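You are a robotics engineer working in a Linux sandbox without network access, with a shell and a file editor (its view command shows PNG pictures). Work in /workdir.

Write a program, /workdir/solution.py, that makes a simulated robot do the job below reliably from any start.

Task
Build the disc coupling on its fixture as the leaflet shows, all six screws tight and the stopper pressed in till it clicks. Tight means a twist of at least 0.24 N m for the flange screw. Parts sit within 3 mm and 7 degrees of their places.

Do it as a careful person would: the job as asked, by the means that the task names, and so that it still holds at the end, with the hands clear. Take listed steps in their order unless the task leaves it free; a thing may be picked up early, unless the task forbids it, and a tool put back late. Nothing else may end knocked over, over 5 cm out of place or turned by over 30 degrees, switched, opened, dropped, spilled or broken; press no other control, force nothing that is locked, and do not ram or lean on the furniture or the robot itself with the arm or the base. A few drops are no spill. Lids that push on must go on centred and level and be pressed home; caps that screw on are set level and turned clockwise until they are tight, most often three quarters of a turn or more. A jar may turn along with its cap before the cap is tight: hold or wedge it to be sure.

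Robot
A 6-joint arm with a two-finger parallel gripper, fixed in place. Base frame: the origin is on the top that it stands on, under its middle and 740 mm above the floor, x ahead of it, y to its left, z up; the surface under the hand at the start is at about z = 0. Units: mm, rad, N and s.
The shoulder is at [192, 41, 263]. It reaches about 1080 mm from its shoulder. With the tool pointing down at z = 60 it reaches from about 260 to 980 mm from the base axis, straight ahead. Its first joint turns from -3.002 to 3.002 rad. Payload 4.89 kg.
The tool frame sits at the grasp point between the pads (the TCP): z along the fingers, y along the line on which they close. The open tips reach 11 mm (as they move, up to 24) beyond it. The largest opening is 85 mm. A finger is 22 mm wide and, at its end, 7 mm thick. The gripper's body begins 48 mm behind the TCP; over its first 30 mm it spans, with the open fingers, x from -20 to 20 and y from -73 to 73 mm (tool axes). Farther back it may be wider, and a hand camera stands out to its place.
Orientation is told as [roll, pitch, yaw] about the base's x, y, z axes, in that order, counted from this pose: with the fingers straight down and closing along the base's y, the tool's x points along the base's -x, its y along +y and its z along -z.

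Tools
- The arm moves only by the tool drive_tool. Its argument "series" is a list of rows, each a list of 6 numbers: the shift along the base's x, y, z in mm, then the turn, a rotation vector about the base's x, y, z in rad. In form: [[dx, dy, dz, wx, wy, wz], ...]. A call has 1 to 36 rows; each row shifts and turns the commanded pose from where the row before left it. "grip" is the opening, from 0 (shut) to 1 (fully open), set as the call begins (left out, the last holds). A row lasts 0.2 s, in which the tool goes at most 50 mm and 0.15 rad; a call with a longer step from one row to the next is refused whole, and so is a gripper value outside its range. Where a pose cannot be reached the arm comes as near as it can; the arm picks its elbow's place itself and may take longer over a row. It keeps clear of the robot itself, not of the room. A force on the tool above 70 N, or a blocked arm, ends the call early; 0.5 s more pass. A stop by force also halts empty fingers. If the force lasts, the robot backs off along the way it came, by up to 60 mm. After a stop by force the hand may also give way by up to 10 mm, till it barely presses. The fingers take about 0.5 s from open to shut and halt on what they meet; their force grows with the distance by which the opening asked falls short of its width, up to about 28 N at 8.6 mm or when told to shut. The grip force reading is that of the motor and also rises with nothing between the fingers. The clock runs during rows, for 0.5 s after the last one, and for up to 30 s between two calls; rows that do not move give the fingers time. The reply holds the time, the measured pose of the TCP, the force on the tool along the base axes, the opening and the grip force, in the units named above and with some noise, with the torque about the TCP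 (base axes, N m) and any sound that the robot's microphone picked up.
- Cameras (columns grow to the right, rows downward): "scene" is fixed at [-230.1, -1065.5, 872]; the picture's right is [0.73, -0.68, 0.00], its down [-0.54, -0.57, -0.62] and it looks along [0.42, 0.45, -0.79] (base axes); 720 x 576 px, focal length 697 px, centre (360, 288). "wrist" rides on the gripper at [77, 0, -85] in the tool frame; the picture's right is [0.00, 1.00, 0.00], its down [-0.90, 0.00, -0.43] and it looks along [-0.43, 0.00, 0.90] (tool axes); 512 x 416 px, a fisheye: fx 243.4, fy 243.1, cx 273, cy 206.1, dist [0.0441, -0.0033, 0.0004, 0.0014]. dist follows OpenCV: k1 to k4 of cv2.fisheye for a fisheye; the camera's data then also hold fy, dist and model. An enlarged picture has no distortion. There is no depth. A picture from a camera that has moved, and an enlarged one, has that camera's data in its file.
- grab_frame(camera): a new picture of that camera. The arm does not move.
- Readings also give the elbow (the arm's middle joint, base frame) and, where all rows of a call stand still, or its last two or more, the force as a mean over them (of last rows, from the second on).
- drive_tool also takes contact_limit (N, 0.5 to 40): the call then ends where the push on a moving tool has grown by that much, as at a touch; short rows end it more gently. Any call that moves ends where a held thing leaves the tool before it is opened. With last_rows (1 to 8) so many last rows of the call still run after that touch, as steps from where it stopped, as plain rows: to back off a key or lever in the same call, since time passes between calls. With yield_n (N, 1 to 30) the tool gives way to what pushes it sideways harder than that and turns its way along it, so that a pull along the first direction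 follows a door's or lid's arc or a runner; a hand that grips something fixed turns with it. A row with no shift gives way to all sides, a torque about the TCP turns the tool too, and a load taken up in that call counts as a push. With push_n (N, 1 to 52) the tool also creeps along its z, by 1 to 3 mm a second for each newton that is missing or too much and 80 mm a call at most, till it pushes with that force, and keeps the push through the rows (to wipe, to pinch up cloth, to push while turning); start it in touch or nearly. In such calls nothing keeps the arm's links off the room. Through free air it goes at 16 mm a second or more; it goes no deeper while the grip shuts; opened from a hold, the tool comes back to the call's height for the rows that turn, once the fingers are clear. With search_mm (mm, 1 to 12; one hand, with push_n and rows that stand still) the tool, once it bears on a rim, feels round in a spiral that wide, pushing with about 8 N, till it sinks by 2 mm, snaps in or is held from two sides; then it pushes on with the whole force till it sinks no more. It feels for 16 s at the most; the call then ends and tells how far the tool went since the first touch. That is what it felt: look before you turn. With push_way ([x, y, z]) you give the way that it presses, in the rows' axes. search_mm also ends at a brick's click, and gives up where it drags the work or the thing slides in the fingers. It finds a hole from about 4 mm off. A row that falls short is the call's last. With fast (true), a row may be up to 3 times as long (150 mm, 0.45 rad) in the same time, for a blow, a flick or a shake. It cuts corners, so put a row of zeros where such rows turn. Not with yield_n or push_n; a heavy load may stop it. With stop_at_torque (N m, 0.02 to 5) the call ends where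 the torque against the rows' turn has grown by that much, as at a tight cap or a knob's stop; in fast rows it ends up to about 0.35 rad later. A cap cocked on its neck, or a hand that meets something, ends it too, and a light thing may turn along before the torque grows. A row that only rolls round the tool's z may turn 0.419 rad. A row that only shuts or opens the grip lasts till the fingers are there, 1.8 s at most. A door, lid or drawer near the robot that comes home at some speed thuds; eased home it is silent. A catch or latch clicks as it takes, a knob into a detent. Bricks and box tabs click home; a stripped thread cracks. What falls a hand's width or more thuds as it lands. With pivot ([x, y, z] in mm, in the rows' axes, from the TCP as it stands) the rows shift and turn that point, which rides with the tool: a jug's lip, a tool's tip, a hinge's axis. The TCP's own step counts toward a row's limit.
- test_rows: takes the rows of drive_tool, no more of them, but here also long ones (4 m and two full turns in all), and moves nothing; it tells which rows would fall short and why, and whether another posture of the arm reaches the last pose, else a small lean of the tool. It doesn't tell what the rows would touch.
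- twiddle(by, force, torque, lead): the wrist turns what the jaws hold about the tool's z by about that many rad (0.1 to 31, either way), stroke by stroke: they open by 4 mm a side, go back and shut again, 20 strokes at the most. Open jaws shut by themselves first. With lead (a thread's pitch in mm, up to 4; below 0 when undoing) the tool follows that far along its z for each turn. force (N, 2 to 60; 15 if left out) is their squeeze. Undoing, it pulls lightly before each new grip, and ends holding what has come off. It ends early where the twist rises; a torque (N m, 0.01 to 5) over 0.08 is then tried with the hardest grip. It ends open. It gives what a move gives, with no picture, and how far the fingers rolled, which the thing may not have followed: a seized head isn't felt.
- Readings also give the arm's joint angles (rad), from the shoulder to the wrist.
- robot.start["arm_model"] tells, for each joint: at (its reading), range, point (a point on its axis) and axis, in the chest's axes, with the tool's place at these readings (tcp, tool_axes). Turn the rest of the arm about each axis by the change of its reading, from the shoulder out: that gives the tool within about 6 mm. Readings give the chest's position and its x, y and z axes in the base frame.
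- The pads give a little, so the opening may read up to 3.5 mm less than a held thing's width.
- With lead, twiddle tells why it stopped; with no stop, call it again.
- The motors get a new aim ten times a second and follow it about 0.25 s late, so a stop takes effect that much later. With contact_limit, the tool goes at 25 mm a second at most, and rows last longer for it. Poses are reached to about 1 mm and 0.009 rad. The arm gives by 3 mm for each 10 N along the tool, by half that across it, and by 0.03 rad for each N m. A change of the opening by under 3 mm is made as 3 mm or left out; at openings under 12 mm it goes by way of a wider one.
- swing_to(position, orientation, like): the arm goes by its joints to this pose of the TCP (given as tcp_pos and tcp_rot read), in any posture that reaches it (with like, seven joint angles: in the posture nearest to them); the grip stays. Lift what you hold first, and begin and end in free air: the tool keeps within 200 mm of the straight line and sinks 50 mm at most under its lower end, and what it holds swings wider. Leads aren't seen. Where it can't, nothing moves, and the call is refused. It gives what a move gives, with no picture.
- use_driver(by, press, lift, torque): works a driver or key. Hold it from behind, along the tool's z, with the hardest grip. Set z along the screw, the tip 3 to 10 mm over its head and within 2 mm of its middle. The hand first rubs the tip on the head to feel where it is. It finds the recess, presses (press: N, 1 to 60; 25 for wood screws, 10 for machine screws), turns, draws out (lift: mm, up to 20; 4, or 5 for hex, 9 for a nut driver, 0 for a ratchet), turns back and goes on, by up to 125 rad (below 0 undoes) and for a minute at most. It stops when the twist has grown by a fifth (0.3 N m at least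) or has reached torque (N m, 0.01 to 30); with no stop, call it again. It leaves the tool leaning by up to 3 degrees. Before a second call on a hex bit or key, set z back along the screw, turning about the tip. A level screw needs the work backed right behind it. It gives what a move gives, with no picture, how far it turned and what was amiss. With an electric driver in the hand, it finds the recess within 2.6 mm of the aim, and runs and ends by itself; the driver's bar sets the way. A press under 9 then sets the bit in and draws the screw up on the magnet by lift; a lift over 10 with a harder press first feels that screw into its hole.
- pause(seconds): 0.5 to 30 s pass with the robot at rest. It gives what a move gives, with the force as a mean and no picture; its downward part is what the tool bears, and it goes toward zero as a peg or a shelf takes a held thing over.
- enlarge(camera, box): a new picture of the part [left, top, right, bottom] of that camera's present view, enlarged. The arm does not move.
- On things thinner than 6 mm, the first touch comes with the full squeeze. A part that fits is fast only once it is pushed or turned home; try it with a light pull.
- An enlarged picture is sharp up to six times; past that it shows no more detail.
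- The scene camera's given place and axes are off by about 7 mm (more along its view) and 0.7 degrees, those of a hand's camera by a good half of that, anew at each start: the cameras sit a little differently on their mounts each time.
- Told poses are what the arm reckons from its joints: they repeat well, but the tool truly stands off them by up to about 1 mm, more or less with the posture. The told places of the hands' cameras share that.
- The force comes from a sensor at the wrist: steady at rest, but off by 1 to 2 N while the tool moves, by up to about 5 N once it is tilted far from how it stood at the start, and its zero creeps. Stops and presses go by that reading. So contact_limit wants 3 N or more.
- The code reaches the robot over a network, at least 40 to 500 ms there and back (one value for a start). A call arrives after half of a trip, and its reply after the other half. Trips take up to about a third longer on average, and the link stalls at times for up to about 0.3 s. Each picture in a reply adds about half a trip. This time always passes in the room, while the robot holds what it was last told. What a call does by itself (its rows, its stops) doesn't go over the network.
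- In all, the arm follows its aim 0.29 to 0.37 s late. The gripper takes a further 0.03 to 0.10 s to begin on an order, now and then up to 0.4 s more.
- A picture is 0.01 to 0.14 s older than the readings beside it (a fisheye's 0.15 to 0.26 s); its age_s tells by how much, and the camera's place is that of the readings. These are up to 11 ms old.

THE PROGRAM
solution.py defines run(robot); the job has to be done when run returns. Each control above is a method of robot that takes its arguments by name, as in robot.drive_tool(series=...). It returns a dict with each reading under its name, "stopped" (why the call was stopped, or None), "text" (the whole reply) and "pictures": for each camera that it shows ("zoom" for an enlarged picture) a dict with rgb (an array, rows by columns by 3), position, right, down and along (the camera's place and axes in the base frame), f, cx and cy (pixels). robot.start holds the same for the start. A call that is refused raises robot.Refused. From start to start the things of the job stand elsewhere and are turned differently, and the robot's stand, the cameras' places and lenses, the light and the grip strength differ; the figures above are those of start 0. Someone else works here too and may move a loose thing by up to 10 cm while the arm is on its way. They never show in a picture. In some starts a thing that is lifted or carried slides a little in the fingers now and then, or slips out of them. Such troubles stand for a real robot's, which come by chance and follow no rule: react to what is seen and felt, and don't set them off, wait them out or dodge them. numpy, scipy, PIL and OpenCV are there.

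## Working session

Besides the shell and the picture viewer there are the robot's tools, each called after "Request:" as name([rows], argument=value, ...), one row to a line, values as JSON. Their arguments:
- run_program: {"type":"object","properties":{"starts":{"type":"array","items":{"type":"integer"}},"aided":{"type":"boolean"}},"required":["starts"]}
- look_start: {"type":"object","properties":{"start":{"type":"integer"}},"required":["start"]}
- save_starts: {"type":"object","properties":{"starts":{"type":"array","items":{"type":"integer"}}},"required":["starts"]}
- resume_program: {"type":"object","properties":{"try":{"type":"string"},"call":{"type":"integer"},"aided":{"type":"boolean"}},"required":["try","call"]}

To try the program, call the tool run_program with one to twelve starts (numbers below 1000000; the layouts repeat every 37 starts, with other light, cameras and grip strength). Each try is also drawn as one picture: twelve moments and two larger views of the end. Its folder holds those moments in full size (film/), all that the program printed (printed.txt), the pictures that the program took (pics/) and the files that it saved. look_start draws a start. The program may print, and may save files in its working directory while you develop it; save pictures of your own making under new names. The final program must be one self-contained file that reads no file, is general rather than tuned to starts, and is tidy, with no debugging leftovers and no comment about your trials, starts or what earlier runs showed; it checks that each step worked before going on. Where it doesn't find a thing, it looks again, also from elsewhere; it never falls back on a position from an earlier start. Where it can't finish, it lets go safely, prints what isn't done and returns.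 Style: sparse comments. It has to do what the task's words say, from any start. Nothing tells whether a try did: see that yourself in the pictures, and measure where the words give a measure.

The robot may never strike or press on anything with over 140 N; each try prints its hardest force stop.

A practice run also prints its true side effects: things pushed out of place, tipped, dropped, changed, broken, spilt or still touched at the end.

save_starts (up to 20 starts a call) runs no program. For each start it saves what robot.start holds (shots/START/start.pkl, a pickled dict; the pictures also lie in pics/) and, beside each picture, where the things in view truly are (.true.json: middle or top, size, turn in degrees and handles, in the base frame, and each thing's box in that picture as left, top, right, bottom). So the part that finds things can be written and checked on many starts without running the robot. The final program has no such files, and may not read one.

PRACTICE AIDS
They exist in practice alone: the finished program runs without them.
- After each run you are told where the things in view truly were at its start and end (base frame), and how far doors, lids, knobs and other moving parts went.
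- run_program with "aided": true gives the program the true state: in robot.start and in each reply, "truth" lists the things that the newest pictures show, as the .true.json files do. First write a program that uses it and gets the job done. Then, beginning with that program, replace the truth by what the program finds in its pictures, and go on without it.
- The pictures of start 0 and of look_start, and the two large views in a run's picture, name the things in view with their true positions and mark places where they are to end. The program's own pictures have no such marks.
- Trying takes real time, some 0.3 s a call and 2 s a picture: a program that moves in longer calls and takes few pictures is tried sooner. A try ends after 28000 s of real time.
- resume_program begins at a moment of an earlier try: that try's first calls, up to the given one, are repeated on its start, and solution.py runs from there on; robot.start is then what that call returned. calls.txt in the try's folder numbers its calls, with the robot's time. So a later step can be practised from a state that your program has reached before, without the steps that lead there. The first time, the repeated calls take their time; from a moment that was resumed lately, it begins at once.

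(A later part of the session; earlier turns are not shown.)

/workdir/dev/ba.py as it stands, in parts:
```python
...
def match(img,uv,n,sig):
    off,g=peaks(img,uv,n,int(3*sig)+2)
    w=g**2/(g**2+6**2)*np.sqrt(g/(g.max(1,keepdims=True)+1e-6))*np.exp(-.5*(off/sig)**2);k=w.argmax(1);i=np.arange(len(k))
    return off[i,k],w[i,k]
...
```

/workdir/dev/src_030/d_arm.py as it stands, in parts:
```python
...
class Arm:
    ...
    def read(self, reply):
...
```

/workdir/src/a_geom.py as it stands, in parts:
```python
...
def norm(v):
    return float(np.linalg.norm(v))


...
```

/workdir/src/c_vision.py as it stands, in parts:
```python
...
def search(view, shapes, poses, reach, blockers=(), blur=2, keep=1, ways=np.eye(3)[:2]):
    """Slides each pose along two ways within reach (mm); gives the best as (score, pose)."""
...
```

Request:
run_program(starts=[233,223,224,226,227,228,229,230,231,232,235,236])

```text
start 233: the program ran to its end; ended at 1331 s after 778 calls; force stops 0; side effects: none; picture: runs/031_start233/film.png
truly, at the start (base frame, mm): thick lobed hub middle [82.0, -402.0, 16.0], turned -68.0 degrees; flex disc middle [324.0, -610.0, 6.0], turned -79.0 degrees; thin lobed hub middle [318.0, -440.0, 16.0], turned -86.0 degrees; spacer bush middle [50.0, -795.0, 8.0], turned 22.0 degrees; spacer bush middle [392.0, -691.0, 8.0], turned 130.0 degrees; spacer bush middle [81.0, -577.0, 8.0], turned 51.0 degrees; spacer bush middle [169.0, -516.0, 8.0], turned 115.0 degrees; spacer bush middle [310.0, -898.0, 8.0], turned 69.0 degrees; spacer bush middle [119.0, -929.0, 8.0], turned 110.0 degrees; flange screw middle [44.0, -670.0, 7.0], turned 150.0 degrees; flange screw middle [3.0, -730.0, 7.0], turned 40.0 degrees;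 flange screw middle [233.0, -728.0, 7.0], turned -87.0 degrees; flange screw middle [-28.0, -795.0, 7.0], turned 153.0 degrees; flange screw middle [140.0, -761.0, 7.0], turned -86.0 degrees; flange screw middle [225.0, -453.0, 7.0], turned -40.0 degrees; bore stopper middle [196.0, -886.0, 9.0], turned 98.0 degrees
truly, at the end (base frame, mm): thick lobed hub middle [211.0, -600.0, 36.0], turned -92.0 degrees; flex disc middle [209.0, -601.0, 42.0], turned -92.0 degrees; thin lobed hub middle [209.0, -601.0, 74.0], turned -153.0 degrees; spacer bush middle [193.0, -569.0, 39.0], turned 36.0 degrees; flange screw middle [245.0, -601.0, 38.0], turned 164.0 degrees; flange screw middle [193.0, -570.0, 38.0], turned 126.0 degrees; flange screw middle [225.0, -632.0, 56.0], turned -103.0 degrees; flange screw middle [192.0, -630.0, 38.0], turned -138.0 degrees; flange screw middle [228.0, -571.0, 56.0], turned 38.0 degrees; flange screw middle [174.0, -599.0, 56.0], turned 174.0 degrees; bore stopper middle [209.0, -600.0, 92.0], turned 95.0 degrees; red hex key middle [206.0, -799.0, 60.0], turned -62.0 degrees; screw block middle [312.0, -755.0, 12.0], turned -90.0 degrees; key block middle [206.0, -798.0, 21.0], turned -76.0 degrees; leaflet middle [525.0, -600.0, 133.0], turned -91.0 degrees; rusty piston middle [300.0, -220.0, 63.0], turned -90.0 degrees
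fitting a thick hub: the thick hub is not where it was
fitting a bush: the bush slipped from the fingers
The coupling is built.
calls 778, robot 1331 s, real 2996 s

start 223: the program ran to its end; ended at 2660 s after 1463 calls; force stops 0; side effects: none; picture: runs/031_start223/film.png
truly, at the start (base frame, mm): thick lobed hub middle [258.0, -470.0, 16.0], turned -11.0 degrees; flex disc middle [391.0, -571.0, 6.0], turned 44.0 degrees; thin lobed hub middle [389.0, -426.0, 16.0], turned 60.0 degrees; spacer bush middle [171.0, -874.0, 8.0], turned 5.0 degrees; spacer bush middle [153.0, -577.0, 8.0], turned -24.0 degrees; spacer bush middle [494.0, -891.0, 8.0], turned 162.0 degrees; spacer bush middle [253.0, -925.0, 8.0], turned 150.0 degrees; spacer bush middle [200.0, -833.0, 8.0], turned 85.0 degrees; spacer bush middle [100.0, -918.0, 8.0], turned 107.0 degrees; flange screw middle [162.0, -526.0, 7.0], turned -65.0 degrees; flange screw middle [174.0, -712.0, 7.0], turned -176.0 degrees; flange screw middle [329.0, -843.0, 7.0], turned -148.0 degrees; flange screw middle [229.0, -719.0, 7.0], turned -100.0 degrees; flange screw middle [145.0, -642.0, 7.0], turned 77.0 degrees; flange screw middle [63.0, -695.0, 7.0], turned -131.0 degrees; bore stopper middle [281.0, -765.0, 9.0], turned 84.0 degrees
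truly, at the end (base frame, mm): thick lobed hub middle [260.0, -600.0, 36.0], turned 28.0 degrees; flex disc middle [260.0, -601.0, 42.0], turned 27.0 degrees; thin lobed hub middle [259.0, -601.0, 74.0], turned 87.0 degrees; flange screw middle [295.0, -601.0, 38.0], turned -14.0 degrees; flange screw middle [225.0, -599.0, 56.0], turned 145.0 degrees; flange screw middle [276.0, -632.0, 56.0], turned -26.0 degrees; flange screw middle [278.0, -571.0, 56.0], turned 128.0 degrees; flange screw middle [242.0, -630.0, 38.0], turned -138.0 degrees; flange screw middle [243.0, -570.0, 38.0], turned 149.0 degrees; bore stopper middle [259.0, -600.0, 92.0], turned 81.0 degrees; screw block middle [361.0, -754.0, 12.0], turned -90.0 degrees; leaflet middle [579.0, -630.0, 133.0], turned -90.0 degrees; red hex key middle [326.0, -924.0, 60.0], turned -86.0 degrees; key block middle [325.0, -925.0, 21.0], turned -100.0 degrees; rusty piston middle [350.0, -220.0, 63.0], turned -90.0 degrees
fitting a bush: the bush slipped from the fingers
fitting a screw: the screw slipped from the fingers
fitting a screw: the screw slipped from the fingers
fitting a bush: the bush slipped from the fingers
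fitting a bush: the bush slipped from the fingers
fitting a screw: the screw is not where it was
fitting a screw: the screw slipped from the fingers
fitting a screw: the screw is not where it was
The coupling is built.
calls 1463, robot 2660 s, real 4521 s

start 224: the program ran to its end; ended at 1594 s after 803 calls; force stops 0; side effects: none; picture: runs/031_start224/film.png
truly, at the start (base frame, mm): thick lobed hub middle [226.0, -382.0, 16.0], turned -142.0 degrees; flex disc middle [372.0, -579.0, 6.0], turned -105.0 degrees; thin lobed hub middle [376.0, -458.0, 16.0], turned -92.0 degrees; spacer bush middle [109.0, -701.0, 8.0], turned 131.0 degrees; spacer bush middle [435.0, -846.0, 8.0], turned -20.0 degrees; spacer bush middle [206.0, -752.0, 8.0], turned -103.0 degrees; spacer bush middle [207.0, -511.0, 8.0], turned -64.0 degrees; spacer bush middle [142.0, -837.0, 8.0], turned 153.0 degrees; spacer bush middle [226.0, -681.0, 8.0], turned 24.0 degrees; flange screw middle [63.0, -841.0, 7.0], turned -166.0 degrees; flange screw middle [353.0, -856.0, 7.0], turned -30.0 degrees; flange screw middle [14.0, -827.0, 7.0], turned 162.0 degrees; flange screw middle [150.0, -557.0, 7.0], turned 20.0 degrees; flange screw middle [233.0, -807.0, 7.0], turned -48.0 degrees; flange screw middle [60.0, -910.0, 7.0], turned -163.0 degrees; bore stopper middle [174.0, -674.0, 9.0], turned -148.0 degrees
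truly, at the end (base frame, mm): thick lobed hub middle [261.0, -600.0, 36.0], turned -92.0 degrees; flex disc middle [259.0, -600.0, 42.0], turned 148.0 degrees; thin lobed hub middle [259.0, -601.0, 74.0], turned -152.0 degrees; spacer bush middle [241.0, -630.0, 39.0], turned 110.0 degrees; flange screw middle [242.0, -630.0, 38.0], turned -114.0 degrees; flange screw middle [278.0, -570.0, 56.0], turned 26.0 degrees; flange screw middle [224.0, -599.0, 56.0], turned -168.0 degrees; flange screw middle [243.0, -569.0, 38.0], turned 67.0 degrees; flange screw middle [295.0, -601.0, 38.0], turned -39.0 degrees; flange screw middle [276.0, -631.0, 56.0], turned -56.0 degrees; bore stopper middle [259.0, -600.0, 92.0], turned -134.0 degrees; screw block middle [362.0, -754.0, 12.0], turned -90.0 degrees; leaflet middle [567.0, -620.0, 133.0], turned -89.0 degrees; red hex key middle [320.0, -947.0, 60.0], turned -99.0 degrees; key block middle [319.0, -945.0, 21.0], turned -113.0 degrees; stop sleeve middle [220.0, -230.0, 10.0], turned -90.0 degrees
The coupling is built.
calls 803, robot 1594 s, real 3405 s

start 226: the program ran to its end; ended at 1669 s after 907 calls; force stops 0; side effects: none; picture: runs/031_start226/film.png
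truly, at the start (base frame, mm): thick lobed hub middle [174.0, -445.0, 16.0], turned -86.0 degrees; flex disc middle [299.0, -545.0, 6.0], turned -157.0 degrees; thin lobed hub middle [379.0, -396.0, 16.0], turned 100.0 degrees; spacer bush middle [43.0, -905.0, 8.0], turned -114.0 degrees; spacer bush middle [78.0, -717.0, 8.0], turned 139.0 degrees; spacer bush middle [102.0, -595.0, 8.0], turned -40.0 degrees; spacer bush middle [8.0, -700.0, 8.0], turned -41.0 degrees; spacer bush middle [93.0, -865.0, 8.0], turned -180.0 degrees; spacer bush middle [155.0, -738.0, 8.0], turned 173.0 degrees; flange screw middle [36.0, -624.0, 7.0], turned -51.0 degrees; flange screw middle [307.0, -650.0, 7.0], turned -51.0 degrees; flange screw middle [164.0, -553.0, 7.0], turned 38.0 degrees; flange screw middle [286.0, -426.0, 7.0], turned -36.0 degrees; flange screw middle [180.0, -795.0, 7.0], turned -75.0 degrees; flange screw middle [285.0, -703.0, 7.0], turned -5.0 degrees; bore stopper middle [203.0, -861.0, 9.0], turned -116.0 degrees
truly, at the end (base frame, mm): thick lobed hub middle [211.0, -650.0, 36.0], turned -92.0 degrees; flex disc middle [210.0, -651.0, 42.0], turned -93.0 degrees; thin lobed hub middle [209.0, -651.0, 74.0], turned 87.0 degrees; spacer bush middle [191.0, -680.0, 39.0], turned -89.0 degrees; flange screw middle [226.0, -682.0, 56.0], turned -66.0 degrees; flange screw middle [194.0, -620.0, 38.0], turned 106.0 degrees; flange screw middle [245.0, -651.0, 38.0], turned 34.0 degrees; flange screw middle [229.0, -621.0, 56.0], turned 62.0 degrees; flange screw middle [192.0, -680.0, 38.0], turned 108.0 degrees; flange screw middle [175.0, -649.0, 56.0], turned -174.0 degrees; bore stopper middle [209.0, -651.0, 92.0], turned -119.0 degrees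; screw block middle [312.0, -805.0, 12.0], turned -90.0 degrees; leaflet middle [529.0, -680.0, 133.0], turned -90.0 degrees; red hex key middle [372.0, -931.0, 60.0], turned -105.0 degrees; key block middle [372.0, -929.0, 21.0], turned -119.0 degrees; stop sleeve middle [170.0, -280.0, 10.0], turned -90.0 degrees
fitting a thick hub: the thick hub is not where it was
fitting a screw: the screw slipped from the fingers
The coupling is built.
calls 907, robot 1669 s, real 3453 s

start 227: the program ran to its end; ended at 1628 s after 798 calls; force stops 0; side effects: none; picture: runs/031_start227/film.png
truly, at the start (base frame, mm): thick lobed hub middle [139.0, -321.0, 16.0], turned -57.0 degrees; flex disc middle [391.0, -525.0, 6.0], turned -84.0 degrees; thin lobed hub middle [357.0, -315.0, 16.0], turned -42.0 degrees; spacer bush middle [164.0, -579.0, 8.0], turned 0.0 degrees; spacer bush middle [424.0, -816.0, 8.0], turned 171.0 degrees; spacer bush middle [104.0, -555.0, 8.0], turned -149.0 degrees; spacer bush middle [443.0, -749.0, 8.0], turned 150.0 degrees; spacer bush middle [245.0, -391.0, 8.0], turned -122.0 degrees; spacer bush middle [171.0, -840.0, 8.0], turned -142.0 degrees; flange screw middle [230.0, -439.0, 7.0], turned 79.0 degrees; flange screw middle [49.0, -667.0, 7.0], turned 143.0 degrees; flange screw middle [238.0, -824.0, 7.0], turned -166.0 degrees; flange screw middle [397.0, -431.0, 7.0], turned -129.0 degrees; flange screw middle [424.0, -685.0, 7.0], turned -178.0 degrees; flange screw middle [178.0, -655.0, 7.0], turned 96.0 degrees; bore stopper middle [199.0, -729.0, 9.0], turned -12.0 degrees
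truly, at the end (base frame, mm): thick lobed hub middle [261.0, -550.0, 36.0], turned -92.0 degrees; flex disc middle [260.0, -551.0, 42.0], turned -92.0 degrees; thin lobed hub middle [260.0, -551.0, 74.0], turned -32.0 degrees; spacer bush middle [278.0, -521.0, 53.0], turned 58.0 degrees; spacer bush middle [225.0, -549.0, 53.0], turned 178.0 degrees; spacer bush middle [243.0, -520.0, 39.0], turned -124.0 degrees; flange screw middle [278.0, -521.0, 56.0], turned 39.0 degrees; flange screw middle [244.0, -520.0, 38.0], turned 144.0 degrees; flange screw middle [225.0, -550.0, 56.0], turned 154.0 degrees; flange screw middle [295.0, -551.0, 38.0], turned 154.0 degrees; flange screw middle [276.0, -582.0, 56.0], turned -42.0 degrees; flange screw middle [242.0, -580.0, 38.0], turned -160.0 degrees; bore stopper middle [260.0, -551.0, 91.0], turned 1.0 degrees; screw block middle [362.0, -705.0, 12.0], turned -90.0 degrees; leaflet middle [579.0, -580.0, 133.0], turned -90.0 degrees; red hex key middle [320.0, -889.0, 60.0], turned -102.0 degrees
The coupling is built.
calls 798, robot 1628 s, real 3491 s

start 228: the program ran to its end; ended at 1519 s after 838 calls; force stops 0; side effects: none; picture: runs/031_start228/film.png
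truly, at the start (base frame, mm): thick lobed hub middle [142.0, -374.0, 16.0], turned -5.0 degrees; flex disc middle [331.0, -509.0, 6.0], turned -163.0 degrees; thin lobed hub middle [242.0, -257.0, 16.0], turned -174.0 degrees; spacer bush middle [402.0, -642.0, 8.0], turned 175.0 degrees; spacer bush middle [162.0, -775.0, 8.0], turned 72.0 degrees; spacer bush middle [199.0, -576.0, 8.0], turned -104.0 degrees; spacer bush middle [152.0, -669.0, 8.0], turned -92.0 degrees; spacer bush middle [235.0, -720.0, 8.0], turned 43.0 degrees; spacer bush middle [130.0, -820.0, 8.0], turned 94.0 degrees; flange screw middle [369.0, -400.0, 7.0], turned -50.0 degrees; flange screw middle [282.0, -387.0, 7.0], turned -48.0 degrees; flange screw middle [407.0, -786.0, 7.0], turned 64.0 degrees; flange screw middle [109.0, -723.0, 7.0], turned 75.0 degrees; flange screw middle [252.0, -868.0, 7.0], turned -168.0 degrees; flange screw middle [115.0, -562.0, 7.0], turned -95.0 degrees; bore stopper middle [25.0, -610.0, 9.0], turned 169.0 degrees
truly, at the end (base frame, mm): thick lobed hub middle [210.0, -500.0, 36.0], turned 28.0 degrees; flex disc middle [210.0, -501.0, 42.0], turned 147.0 degrees; thin lobed hub middle [209.0, -501.0, 74.0], turned -153.0 degrees; flange screw middle [245.0, -501.0, 38.0], turned -147.0 degrees; flange screw middle [229.0, -471.0, 56.0], turned 39.0 degrees; flange screw middle [175.0, -499.0, 56.0], turned 159.0 degrees; flange screw middle [193.0, -470.0, 38.0], turned 28.0 degrees; flange screw middle [226.0, -532.0, 56.0], turned -44.0 degrees; flange screw middle [192.0, -530.0, 38.0], turned -123.0 degrees; bore stopper middle [209.0, -501.0, 92.0], turned -179.0 degrees; screw block middle [312.0, -655.0, 12.0], turned -90.0 degrees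; red hex key middle [290.0, -787.0, 60.0], turned -86.0 degrees; leaflet middle [529.0, -530.0, 133.0], turned -90.0 degrees; key block middle [291.0, -786.0, 21.0], turned -99.0 degrees; rusty piston middle [300.0, -120.0, 63.0], turned -90.0 degrees
fitting a bush: the bush slipped from the fingers
fitting a screw: the screw slipped from the fingers
The coupling is built.
calls 838, robot 1519 s, real 3341 s

start 229: the program ran to its end; ended at 1644 s after 830 calls; force stops 0; side effects: none; picture: runs/031_start229/film.png
truly, at the start (base frame, mm): thick lobed hub middle [416.0, -292.0, 16.0], turned -152.0 degrees; flex disc middle [760.0, -267.0, 6.0], turned -50.0 degrees; thin lobed hub middle [608.0, -114.0, 16.0], turned 148.0 degrees; spacer bush middle [754.0, -529.0, 8.0], turned -10.0 degrees; spacer bush middle [806.0, -555.0, 8.0], turned 111.0 degrees; spacer bush middle [595.0, -345.0, 8.0], turned -47.0 degrees; spacer bush middle [655.0, -458.0, 8.0], turned 103.0 degrees; spacer bush middle [802.0, -722.0, 8.0], turned 93.0 degrees; spacer bush middle [703.0, -716.0, 8.0], turned 38.0 degrees; flange screw middle [822.0, -334.0, 7.0], turned -36.0 degrees; flange screw middle [779.0, -400.0, 7.0], turned -32.0 degrees; flange screw middle [962.0, -401.0, 7.0], turned -36.0 degrees; flange screw middle [572.0, -265.0, 7.0], turned 21.0 degrees; flange screw middle [546.0, -467.0, 7.0], turned -69.0 degrees; flange screw middle [910.0, -355.0, 7.0], turned 60.0 degrees; bore stopper middle [637.0, -619.0, 9.0], turned -164.0 degrees
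truly, at the end (base frame, mm): thick lobed hub middle [679.0, -383.0, 36.0], turned -167.0 degrees; flex disc middle [680.0, -382.0, 42.0], turned -47.0 degrees; thin lobed hub middle [679.0, -383.0, 74.0], turned 132.0 degrees; spacer bush middle [646.0, -372.0, 39.0], turned -13.0 degrees; spacer bush middle [654.0, -406.0, 53.0], turned 171.0 degrees; flange screw middle [672.0, -348.0, 56.0], turned 146.0 degrees; flange screw middle [713.0, -393.0, 56.0], turned -59.0 degrees; flange screw middle [704.0, -358.0, 38.0], turned 8.0 degrees; flange screw middle [687.0, -416.0, 38.0], turned 79.0 degrees; flange screw middle [646.0, -372.0, 38.0], turned 124.0 degrees; flange screw middle [654.0, -406.0, 56.0], turned -176.0 degrees; bore stopper middle [680.0, -383.0, 92.0], turned -152.0 degrees; screw block middle [861.0, -419.0, 12.0], turned -45.0 degrees; red hex key middle [911.0, -574.0, 60.0], turned -10.0 degrees; leaflet middle [930.0, -191.0, 133.0], turned -45.0 degrees; key block middle [910.0, -574.0, 21.0], turned -24.0 degrees
The coupling is built.
calls 830, robot 1644 s, real 3485 s

start 230: the program ran to its end; ended at 1442 s after 774 calls; force stops 0; side effects: none; picture: runs/031_start230/film.png
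truly, at the start (base frame, mm): thick lobed hub middle [153.0, -469.0, 16.0], turned -159.0 degrees; flex disc middle [377.0, -598.0, 6.0], turned 180.0 degrees; thin lobed hub middle [321.0, -395.0, 16.0], turned -118.0 degrees; spacer bush middle [383.0, -772.0, 8.0], turned 74.0 degrees; spacer bush middle [277.0, -631.0, 8.0], turned -85.0 degrees; spacer bush middle [148.0, -633.0, 8.0], turned 141.0 degrees; spacer bush middle [146.0, -684.0, 8.0], turned 175.0 degrees; spacer bush middle [42.0, -823.0, 8.0], turned -59.0 degrees; spacer bush middle [386.0, -694.0, 8.0], turned 31.0 degrees; flange screw middle [-1.0, -751.0, 7.0], turned 87.0 degrees; flange screw middle [78.0, -642.0, 7.0], turned -163.0 degrees; flange screw middle [155.0, -842.0, 7.0], turned -34.0 degrees; flange screw middle [167.0, -928.0, 7.0], turned -125.0 degrees; flange screw middle [222.0, -724.0, 7.0], turned -3.0 degrees; flange screw middle [58.0, -933.0, 7.0], turned -71.0 degrees; bore stopper middle [90.0, -720.0, 9.0], turned -111.0 degrees
truly, at the end (base frame, mm): thick lobed hub middle [210.0, -601.0, 36.0], turned 148.0 degrees; flex disc middle [210.0, -601.0, 42.0], turned 148.0 degrees; thin lobed hub middle [210.0, -601.0, 74.0], turned -153.0 degrees; flange screw middle [194.0, -570.0, 38.0], turned 149.0 degrees; flange screw middle [192.0, -630.0, 38.0], turned -139.0 degrees; flange screw middle [228.0, -571.0, 56.0], turned 67.0 degrees; flange screw middle [175.0, -600.0, 56.0], turned -152.0 degrees; flange screw middle [226.0, -632.0, 56.0], turned -4.0 degrees; flange screw middle [245.0, -601.0, 38.0], turned -18.0 degrees; bore stopper middle [210.0, -601.0, 91.0], turned -99.0 degrees; screw block middle [311.0, -754.0, 12.0], turned -90.0 degrees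; red hex key middle [300.0, -885.0, 60.0], turned -46.0 degrees; leaflet middle [529.0, -630.0, 133.0], turned -90.0 degrees; key block middle [299.0, -885.0, 21.0], turned -60.0 degrees; rusty piston middle [300.0, -220.0, 63.0], turned -90.0 degrees
fitting a screw: there is no room for the fingers at the screw
The coupling is built.
calls 774, robot 1442 s, real 3120 s

start 231: the program ran to its end; ended at 1651 s after 831 calls; force stops 0; side effects: none; picture: runs/031_start231/film.png
truly, at the start (base frame, mm): thick lobed hub middle [191.0, -444.0, 16.0], turned -40.0 degrees; flex disc middle [391.0, -526.0, 6.0], turned -84.0 degrees; thin lobed hub middle [320.0, -351.0, 16.0], turned -89.0 degrees; spacer bush middle [57.0, -735.0, 8.0], turned -5.0 degrees; spacer bush middle [415.0, -613.0, 8.0], turned -65.0 degrees; spacer bush middle [215.0, -843.0, 8.0], turned 14.0 degrees; spacer bush middle [177.0, -616.0, 8.0], turned 110.0 degrees; spacer bush middle [384.0, -869.0, 8.0], turned 139.0 degrees; spacer bush middle [85.0, -878.0, 8.0], turned -31.0 degrees; flange screw middle [288.0, -456.0, 7.0], turned -175.0 degrees; flange screw middle [303.0, -780.0, 7.0], turned 91.0 degrees; flange screw middle [344.0, -872.0, 7.0], turned -73.0 degrees; flange screw middle [322.0, -546.0, 7.0], turned 19.0 degrees; flange screw middle [233.0, -732.0, 7.0], turned 60.0 degrees; flange screw middle [134.0, -704.0, 7.0], turned -88.0 degrees; bore stopper middle [112.0, -606.0, 9.0], turned -126.0 degrees
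truly, at the end (base frame, mm): thick lobed hub middle [261.0, -600.0, 36.0], turned -92.0 degrees; flex disc middle [260.0, -601.0, 42.0], turned -92.0 degrees; thin lobed hub middle [259.0, -602.0, 74.0], turned -153.0 degrees; spacer bush middle [241.0, -630.0, 39.0], turned -33.0 degrees; flange screw middle [242.0, -630.0, 38.0], turned -93.0 degrees; flange screw middle [225.0, -600.0, 56.0], turned -132.0 degrees; flange screw middle [278.0, -571.0, 56.0], turned 24.0 degrees; flange screw middle [276.0, -632.0, 56.0], turned -119.0 degrees; flange screw middle [295.0, -601.0, 38.0], turned 123.0 degrees; flange screw middle [243.0, -570.0, 38.0], turned 82.0 degrees; bore stopper middle [259.0, -601.0, 91.0], turned -114.0 degrees; screw block middle [361.0, -760.0, 12.0], turned -92.0 degrees; leaflet middle [579.0, -630.0, 133.0], turned -90.0 degrees; red hex key middle [326.0, -939.0, 60.0], turned -57.0 degrees; key block middle [326.0, -938.0, 21.0], turned -65.0 degrees; stop sleeve middle [220.0, -230.0, 10.0], turned -90.0 degrees
fitting a screw: there is no room for the fingers at the screw
The coupling is built.
calls 831, robot 1651 s, real 3557 s

start 232: the program ran to its end; ended at 1699 s after 834 calls; force stops 0; side effects: none; picture: runs/031_start232/film.png
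truly, at the start (base frame, mm): thick lobed hub middle [443.0, -196.0, 16.0], turned 97.0 degrees; flex disc middle [693.0, -110.0, 6.0], turned -50.0 degrees; thin lobed hub middle [456.0, -11.0, 16.0], turned 140.0 degrees; spacer bush middle [762.0, -377.0, 8.0], turned -73.0 degrees; spacer bush middle [703.0, -304.0, 8.0], turned 66.0 degrees; spacer bush middle [512.0, -458.0, 8.0], turned -79.0 degrees; spacer bush middle [622.0, -335.0, 8.0], turned 21.0 degrees; spacer bush middle [629.0, -541.0, 8.0], turned 107.0 degrees; spacer bush middle [703.0, -458.0, 8.0], turned -164.0 degrees; flange screw middle [769.0, -472.0, 7.0], turned -172.0 degrees; flange screw middle [597.0, -390.0, 7.0], turned 24.0 degrees; flange screw middle [707.0, -261.0, 7.0], turned -50.0 degrees; flange screw middle [551.0, -40.0, 7.0], turned 101.0 degrees; flange screw middle [918.0, -335.0, 7.0], turned 0.0 degrees; flange screw middle [876.0, -244.0, 7.0], turned 37.0 degrees; bore stopper middle [513.0, -319.0, 9.0], turned -54.0 degrees
truly, at the end (base frame, mm): thick lobed hub middle [608.0, -240.0, 36.0], turned 73.0 degrees; flex disc middle [609.0, -241.0, 42.0], turned -47.0 degrees; thin lobed hub middle [608.0, -242.0, 74.0], turned 132.0 degrees; spacer bush middle [583.0, -265.0, 53.0], turned 49.0 degrees; spacer bush middle [575.0, -231.0, 39.0], turned -67.0 degrees; flange screw middle [601.0, -207.0, 56.0], turned 86.0 degrees; flange screw middle [617.0, -275.0, 38.0], turned -18.0 degrees; flange screw middle [642.0, -251.0, 56.0], turned -178.0 degrees; flange screw middle [575.0, -231.0, 38.0], turned 147.0 degrees; flange screw middle [583.0, -265.0, 56.0], turned -154.0 degrees; flange screw middle [634.0, -216.0, 38.0], turned 21.0 degrees;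 bore stopper middle [609.0, -241.0, 92.0], turned -42.0 degrees; screw block middle [789.0, -278.0, 12.0], turned -45.0 degrees; leaflet middle [855.0, -36.0, 133.0], turned -45.0 degrees; red hex key middle [878.0, -409.0, 60.0], turned -41.0 degrees; key block middle [877.0, -408.0, 21.0], turned -54.0 degrees
tightening a screw: there is no room for the fingers at the key
fitting a bush: the bush is not where it was
The coupling is built.
calls 834, robot 1698 s, real 3616 s

start 235: the program ran to its end; ended at 1433 s after 777 calls; force stops 0; side effects: none; picture: runs/031_start235/film.png
truly, at the start (base frame, mm): thick lobed hub middle [100.0, -400.0, 16.0], turned -41.0 degrees; flex disc middle [363.0, -557.0, 6.0], turned -152.0 degrees; thin lobed hub middle [332.0, -386.0, 16.0], turned 26.0 degrees; spacer bush middle [430.0, -816.0, 8.0], turned 11.0 degrees; spacer bush middle [116.0, -840.0, 8.0], turned -146.0 degrees; spacer bush middle [441.0, -725.0, 8.0], turned -37.0 degrees; spacer bush middle [199.0, -440.0, 8.0], turned 23.0 degrees; spacer bush middle [157.0, -726.0, 8.0], turned -124.0 degrees; spacer bush middle [206.0, -646.0, 8.0], turned 121.0 degrees; flange screw middle [160.0, -521.0, 7.0], turned -158.0 degrees; flange screw middle [136.0, -654.0, 7.0], turned -138.0 degrees; flange screw middle [239.0, -727.0, 7.0], turned -28.0 degrees; flange screw middle [239.0, -473.0, 11.0], turned 98.0 degrees; flange screw middle [155.0, -599.0, 7.0], turned -101.0 degrees; flange screw middle [307.0, -663.0, 7.0], turned 14.0 degrees; bore stopper middle [233.0, -778.0, 9.0], turned 89.0 degrees
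truly, at the end (base frame, mm): thick lobed hub middle [260.0, -550.0, 36.0], turned 28.0 degrees; flex disc middle [261.0, -551.0, 42.0], turned 148.0 degrees; thin lobed hub middle [261.0, -550.0, 74.0], turned -33.0 degrees; flange screw middle [279.0, -521.0, 56.0], turned 1.0 degrees; flange screw middle [243.0, -520.0, 38.0], turned 147.0 degrees; flange screw middle [242.0, -580.0, 38.0], turned -139.0 degrees; flange screw middle [277.0, -582.0, 56.0], turned -69.0 degrees; flange screw middle [295.0, -551.0, 38.0], turned -169.0 degrees; flange screw middle [226.0, -549.0, 56.0], turned -117.0 degrees; bore stopper middle [261.0, -550.0, 91.0], turned 86.0 degrees; screw block middle [362.0, -705.0, 12.0], turned -90.0 degrees; red hex key middle [364.0, -838.0, 60.0], turned -74.0 degrees; leaflet middle [580.0, -578.0, 133.0], turned -91.0 degrees; key block middle [363.0, -838.0, 21.0], turned -88.0 degrees; stop sleeve middle [220.0, -180.0, 10.0], turned -90.0 degrees
The coupling is built.
calls 777, robot 1433 s, real 3000 s

start 236: the program ran to its end; ended at 1663 s after 895 calls; force stops 0; side effects: none; picture: runs/031_start236/film.png
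truly, at the start (base frame, mm): thick lobed hub middle [157.0, -380.0, 16.0], turned 76.0 degrees; flex disc middle [362.0, -553.0, 6.0], turned 176.0 degrees; thin lobed hub middle [286.0, -389.0, 16.0], turned -76.0 degrees; spacer bush middle [238.0, -645.0, 8.0], turned 23.0 degrees; spacer bush middle [94.0, -748.0, 8.0], turned 31.0 degrees; spacer bush middle [146.0, -627.0, 8.0], turned 87.0 degrees; spacer bush middle [75.0, -640.0, 8.0], turned 54.0 degrees; spacer bush middle [135.0, -573.0, 8.0], turned -92.0 degrees; spacer bush middle [289.0, -603.0, 8.0], turned -46.0 degrees; flange screw middle [-19.0, -736.0, 7.0], turned -157.0 degrees; flange screw middle [260.0, -820.0, 7.0], turned -151.0 degrees; flange screw middle [153.0, -768.0, 7.0], turned -29.0 degrees; flange screw middle [36.0, -525.0, 7.0], turned -164.0 degrees; flange screw middle [190.0, -468.0, 7.0], turned -55.0 degrees; flange screw middle [216.0, -818.0, 7.0], turned -30.0 degrees; bore stopper middle [215.0, -693.0, 9.0], turned -24.0 degrees
truly, at the end (base frame, mm): thick lobed hub middle [210.0, -550.0, 36.0], turned 28.0 degrees; flex disc middle [211.0, -551.0, 42.0], turned 148.0 degrees; thin lobed hub middle [211.0, -552.0, 74.0], turned -32.0 degrees; flange screw middle [192.0, -580.0, 38.0], turned -116.0 degrees; flange screw middle [227.0, -582.0, 56.0], turned -6.0 degrees; flange screw middle [194.0, -520.0, 38.0], turned 102.0 degrees; flange screw middle [245.0, -551.0, 38.0], turned -169.0 degrees; flange screw middle [229.0, -521.0, 56.0], turned 39.0 degrees; flange screw middle [176.0, -550.0, 56.0], turned 167.0 degrees; bore stopper middle [210.0, -552.0, 92.0], turned -27.0 degrees; screw block middle [313.0, -705.0, 12.0], turned -90.0 degrees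; leaflet middle [529.0, -580.0, 133.0], turned -90.0 degrees; red hex key middle [346.0, -847.0, 60.0], turned -99.0 degrees; key block middle [346.0, -847.0, 21.0], turned -112.0 degrees; rusty piston middle [300.0, -170.0, 63.0], turned -90.0 degrees
fitting a thick hub: the thick hub is not where it was
fitting a bush: the bush slipped from the fingers
fitting a screw: there is no room for the fingers at the screw
The coupling is built.
calls 895, robot 1663 s, real 3695 s
```

```bash
cd /workdir/dev; cat > chk.py <<'E'
import sys,glob,re,os,numpy as np
for d in sorted(glob.glob('/workdir/runs/%s_*'%sys.argv[1])):
    L=open(d+'/log.txt').read().split('\n')
    tw=[];w=None
    for l in L:
        m=re.match(r'  < wrench ([-\d.]+)',l)
        if m: w=float(m.group(1))
        m=re.match(r'  < draw_key ([-\d.]+)',l)
        if m and w is not None: tw.append(round(w-float(m.group(1)),2));w=None
    heard=[re.search(r'heard[^|]*',l).group(0)[:40] for l in L if 'heard' in l]
    F=[(np.linalg.norm(eval(m.group(2))),m.group(1)) for l in L for m in [re.match(r'(#\d+ t\d+ \S+).* F(\[.*?\])',l)] if m and not re.search('press|run_down|wrench|draw_key|stroke',m.group(1))]
    print(os.path.basename(d),'twists',tw,{h:heard.count(h) for h in heard},'maxF %.0f %s'%max(F))
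E
python chk.py 031; grep -n "fit_part) \(rack\|holder\)" ../runs/031_start231/log.txt | cut -c1-130
```

```text
031_start223 twists [0.33, 0.3, 0.29, 0.35, 0.32, 0.33] {'heard: snap': 1} maxF 5 #1437 t2621 move_key>insert>feel_in>lower
031_start224 twists [0.31, 0.39, 0.32, 0.36, 0.33, 0.34] {'heard: snap': 1} maxF 7 #152 t233 fit>insert
031_start226 twists [0.34, 0.32, 0.35, 0.31, 0.33, 0.33] {'heard: snap': 1} maxF 6 #898 t1657 fit>insert>lower
031_start227 twists [0.36, 0.34, 0.34, 0.31, 0.34, 0.35] {'heard: snap': 1} maxF 5 #96 t149 fit_bushes>fit>insert>lower
031_start228 twists [0.33, 0.31, 0.34, 0.32, 0.35, 0.32] {'heard: snap ': 1} maxF 7 #572 t1025 fit>fetch>take>rise
031_start229 twists [0.35, 0.32, 0.31, 0.33, 0.34, 0.34] {'heard: snap': 1} maxF 7 #592 t1140 fetch_key>move_key>insert>lower
031_start230 twists [0.3, 0.31, 0.32, 0.31, 0.32, 0.31] {'heard: snap': 1} maxF 5 #147 t210 fit>insert>lower
031_start231 twists [0.31, 0.31, 0.33, 0.32, 0.35, 0.31] {'heard: snap': 1} maxF 5 #166 t253 fit>fetch>take>rise
031_start232 twists [0.36, 0.34, 0.31, 0.33, 0.33, 0.33] {'heard: snap': 1} maxF 6 #825 t1684 fit>insert>lower
031_start233 twists [0.34, 0.31, 0.32, 0.34, 0.34, 0.33] {'heard: snap': 1} maxF 5 #105 t133 fit_bushes>fit>insert>lower
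031_start235 twists [0.31, 0.31, 0.34, 0.32, 0.3, 0.41] {'heard: snap': 1} maxF 5 #446 t780 fit_bushes>fit>insert>lower
031_start236 twists [0.37, 0.3, 0.31, 0.32, 0.31, 0.32] {'heard: snap ': 1} maxF 6 #151 t208 fit_bushes>fit>insert>lower
442:    fitted(fit_part) holder score 0.89 moved [-0.51 -0.2   0.18] [0.0, 0.0, 0.001] 
461:    fitted(fit_part) rack score 0.96 moved [-0.53 -0.33  0.11] [-0.0, 0.0, -0.002] 
471:    fitted(fit_part) rack score 0.95 moved [-0.31  0.33  0.02] [-0.0, 0.0, 0.002] 
480:    fitted(fit_part) rack score 0.98 moved [0.05 0.59 0.02] [-0.0, 0.0, 0.002] 
819:    fitted(fit_part) rack score 0.95 moved [ 0.1  -0.16  0.11] [-0.0, -0.0, 0.0] 
829:    fitted(fit_part) rack score 0.96 moved [-0.19  0.11 -0.03] [0.0, -0.0, -0.0] 
1231:    fitted(fit_part) rack score 0.98 moved [ 0.07 -0.34 -0.09] [-0.0, -0.0, -0.0] 
1571:    fitted(fit_part) rack score 0.98 moved [ 0.05 -0.05 -0.05] [-0.0, -0.0, -0.0] 
1581:    fitted(fit_part) rack score 0.97 moved [ 0.24  0.31 -0.09] [-0.0, -0.0, 0.0] 
1589:    fitted(fit_part) rack score 0.96 moved [-0.17 -0.22  0.13] [-0.0, -0.0, 0.0] 
1608:    fitted(fit_part) holder score 0.92 moved [0.01 0.53 0.12] [0.0, -0.0, 0.001] 
1623:    fitted(fit_part) holder score 0.89 moved [-0.18  0.08  0.09] [0.0, -0.0, 0.0] 
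```

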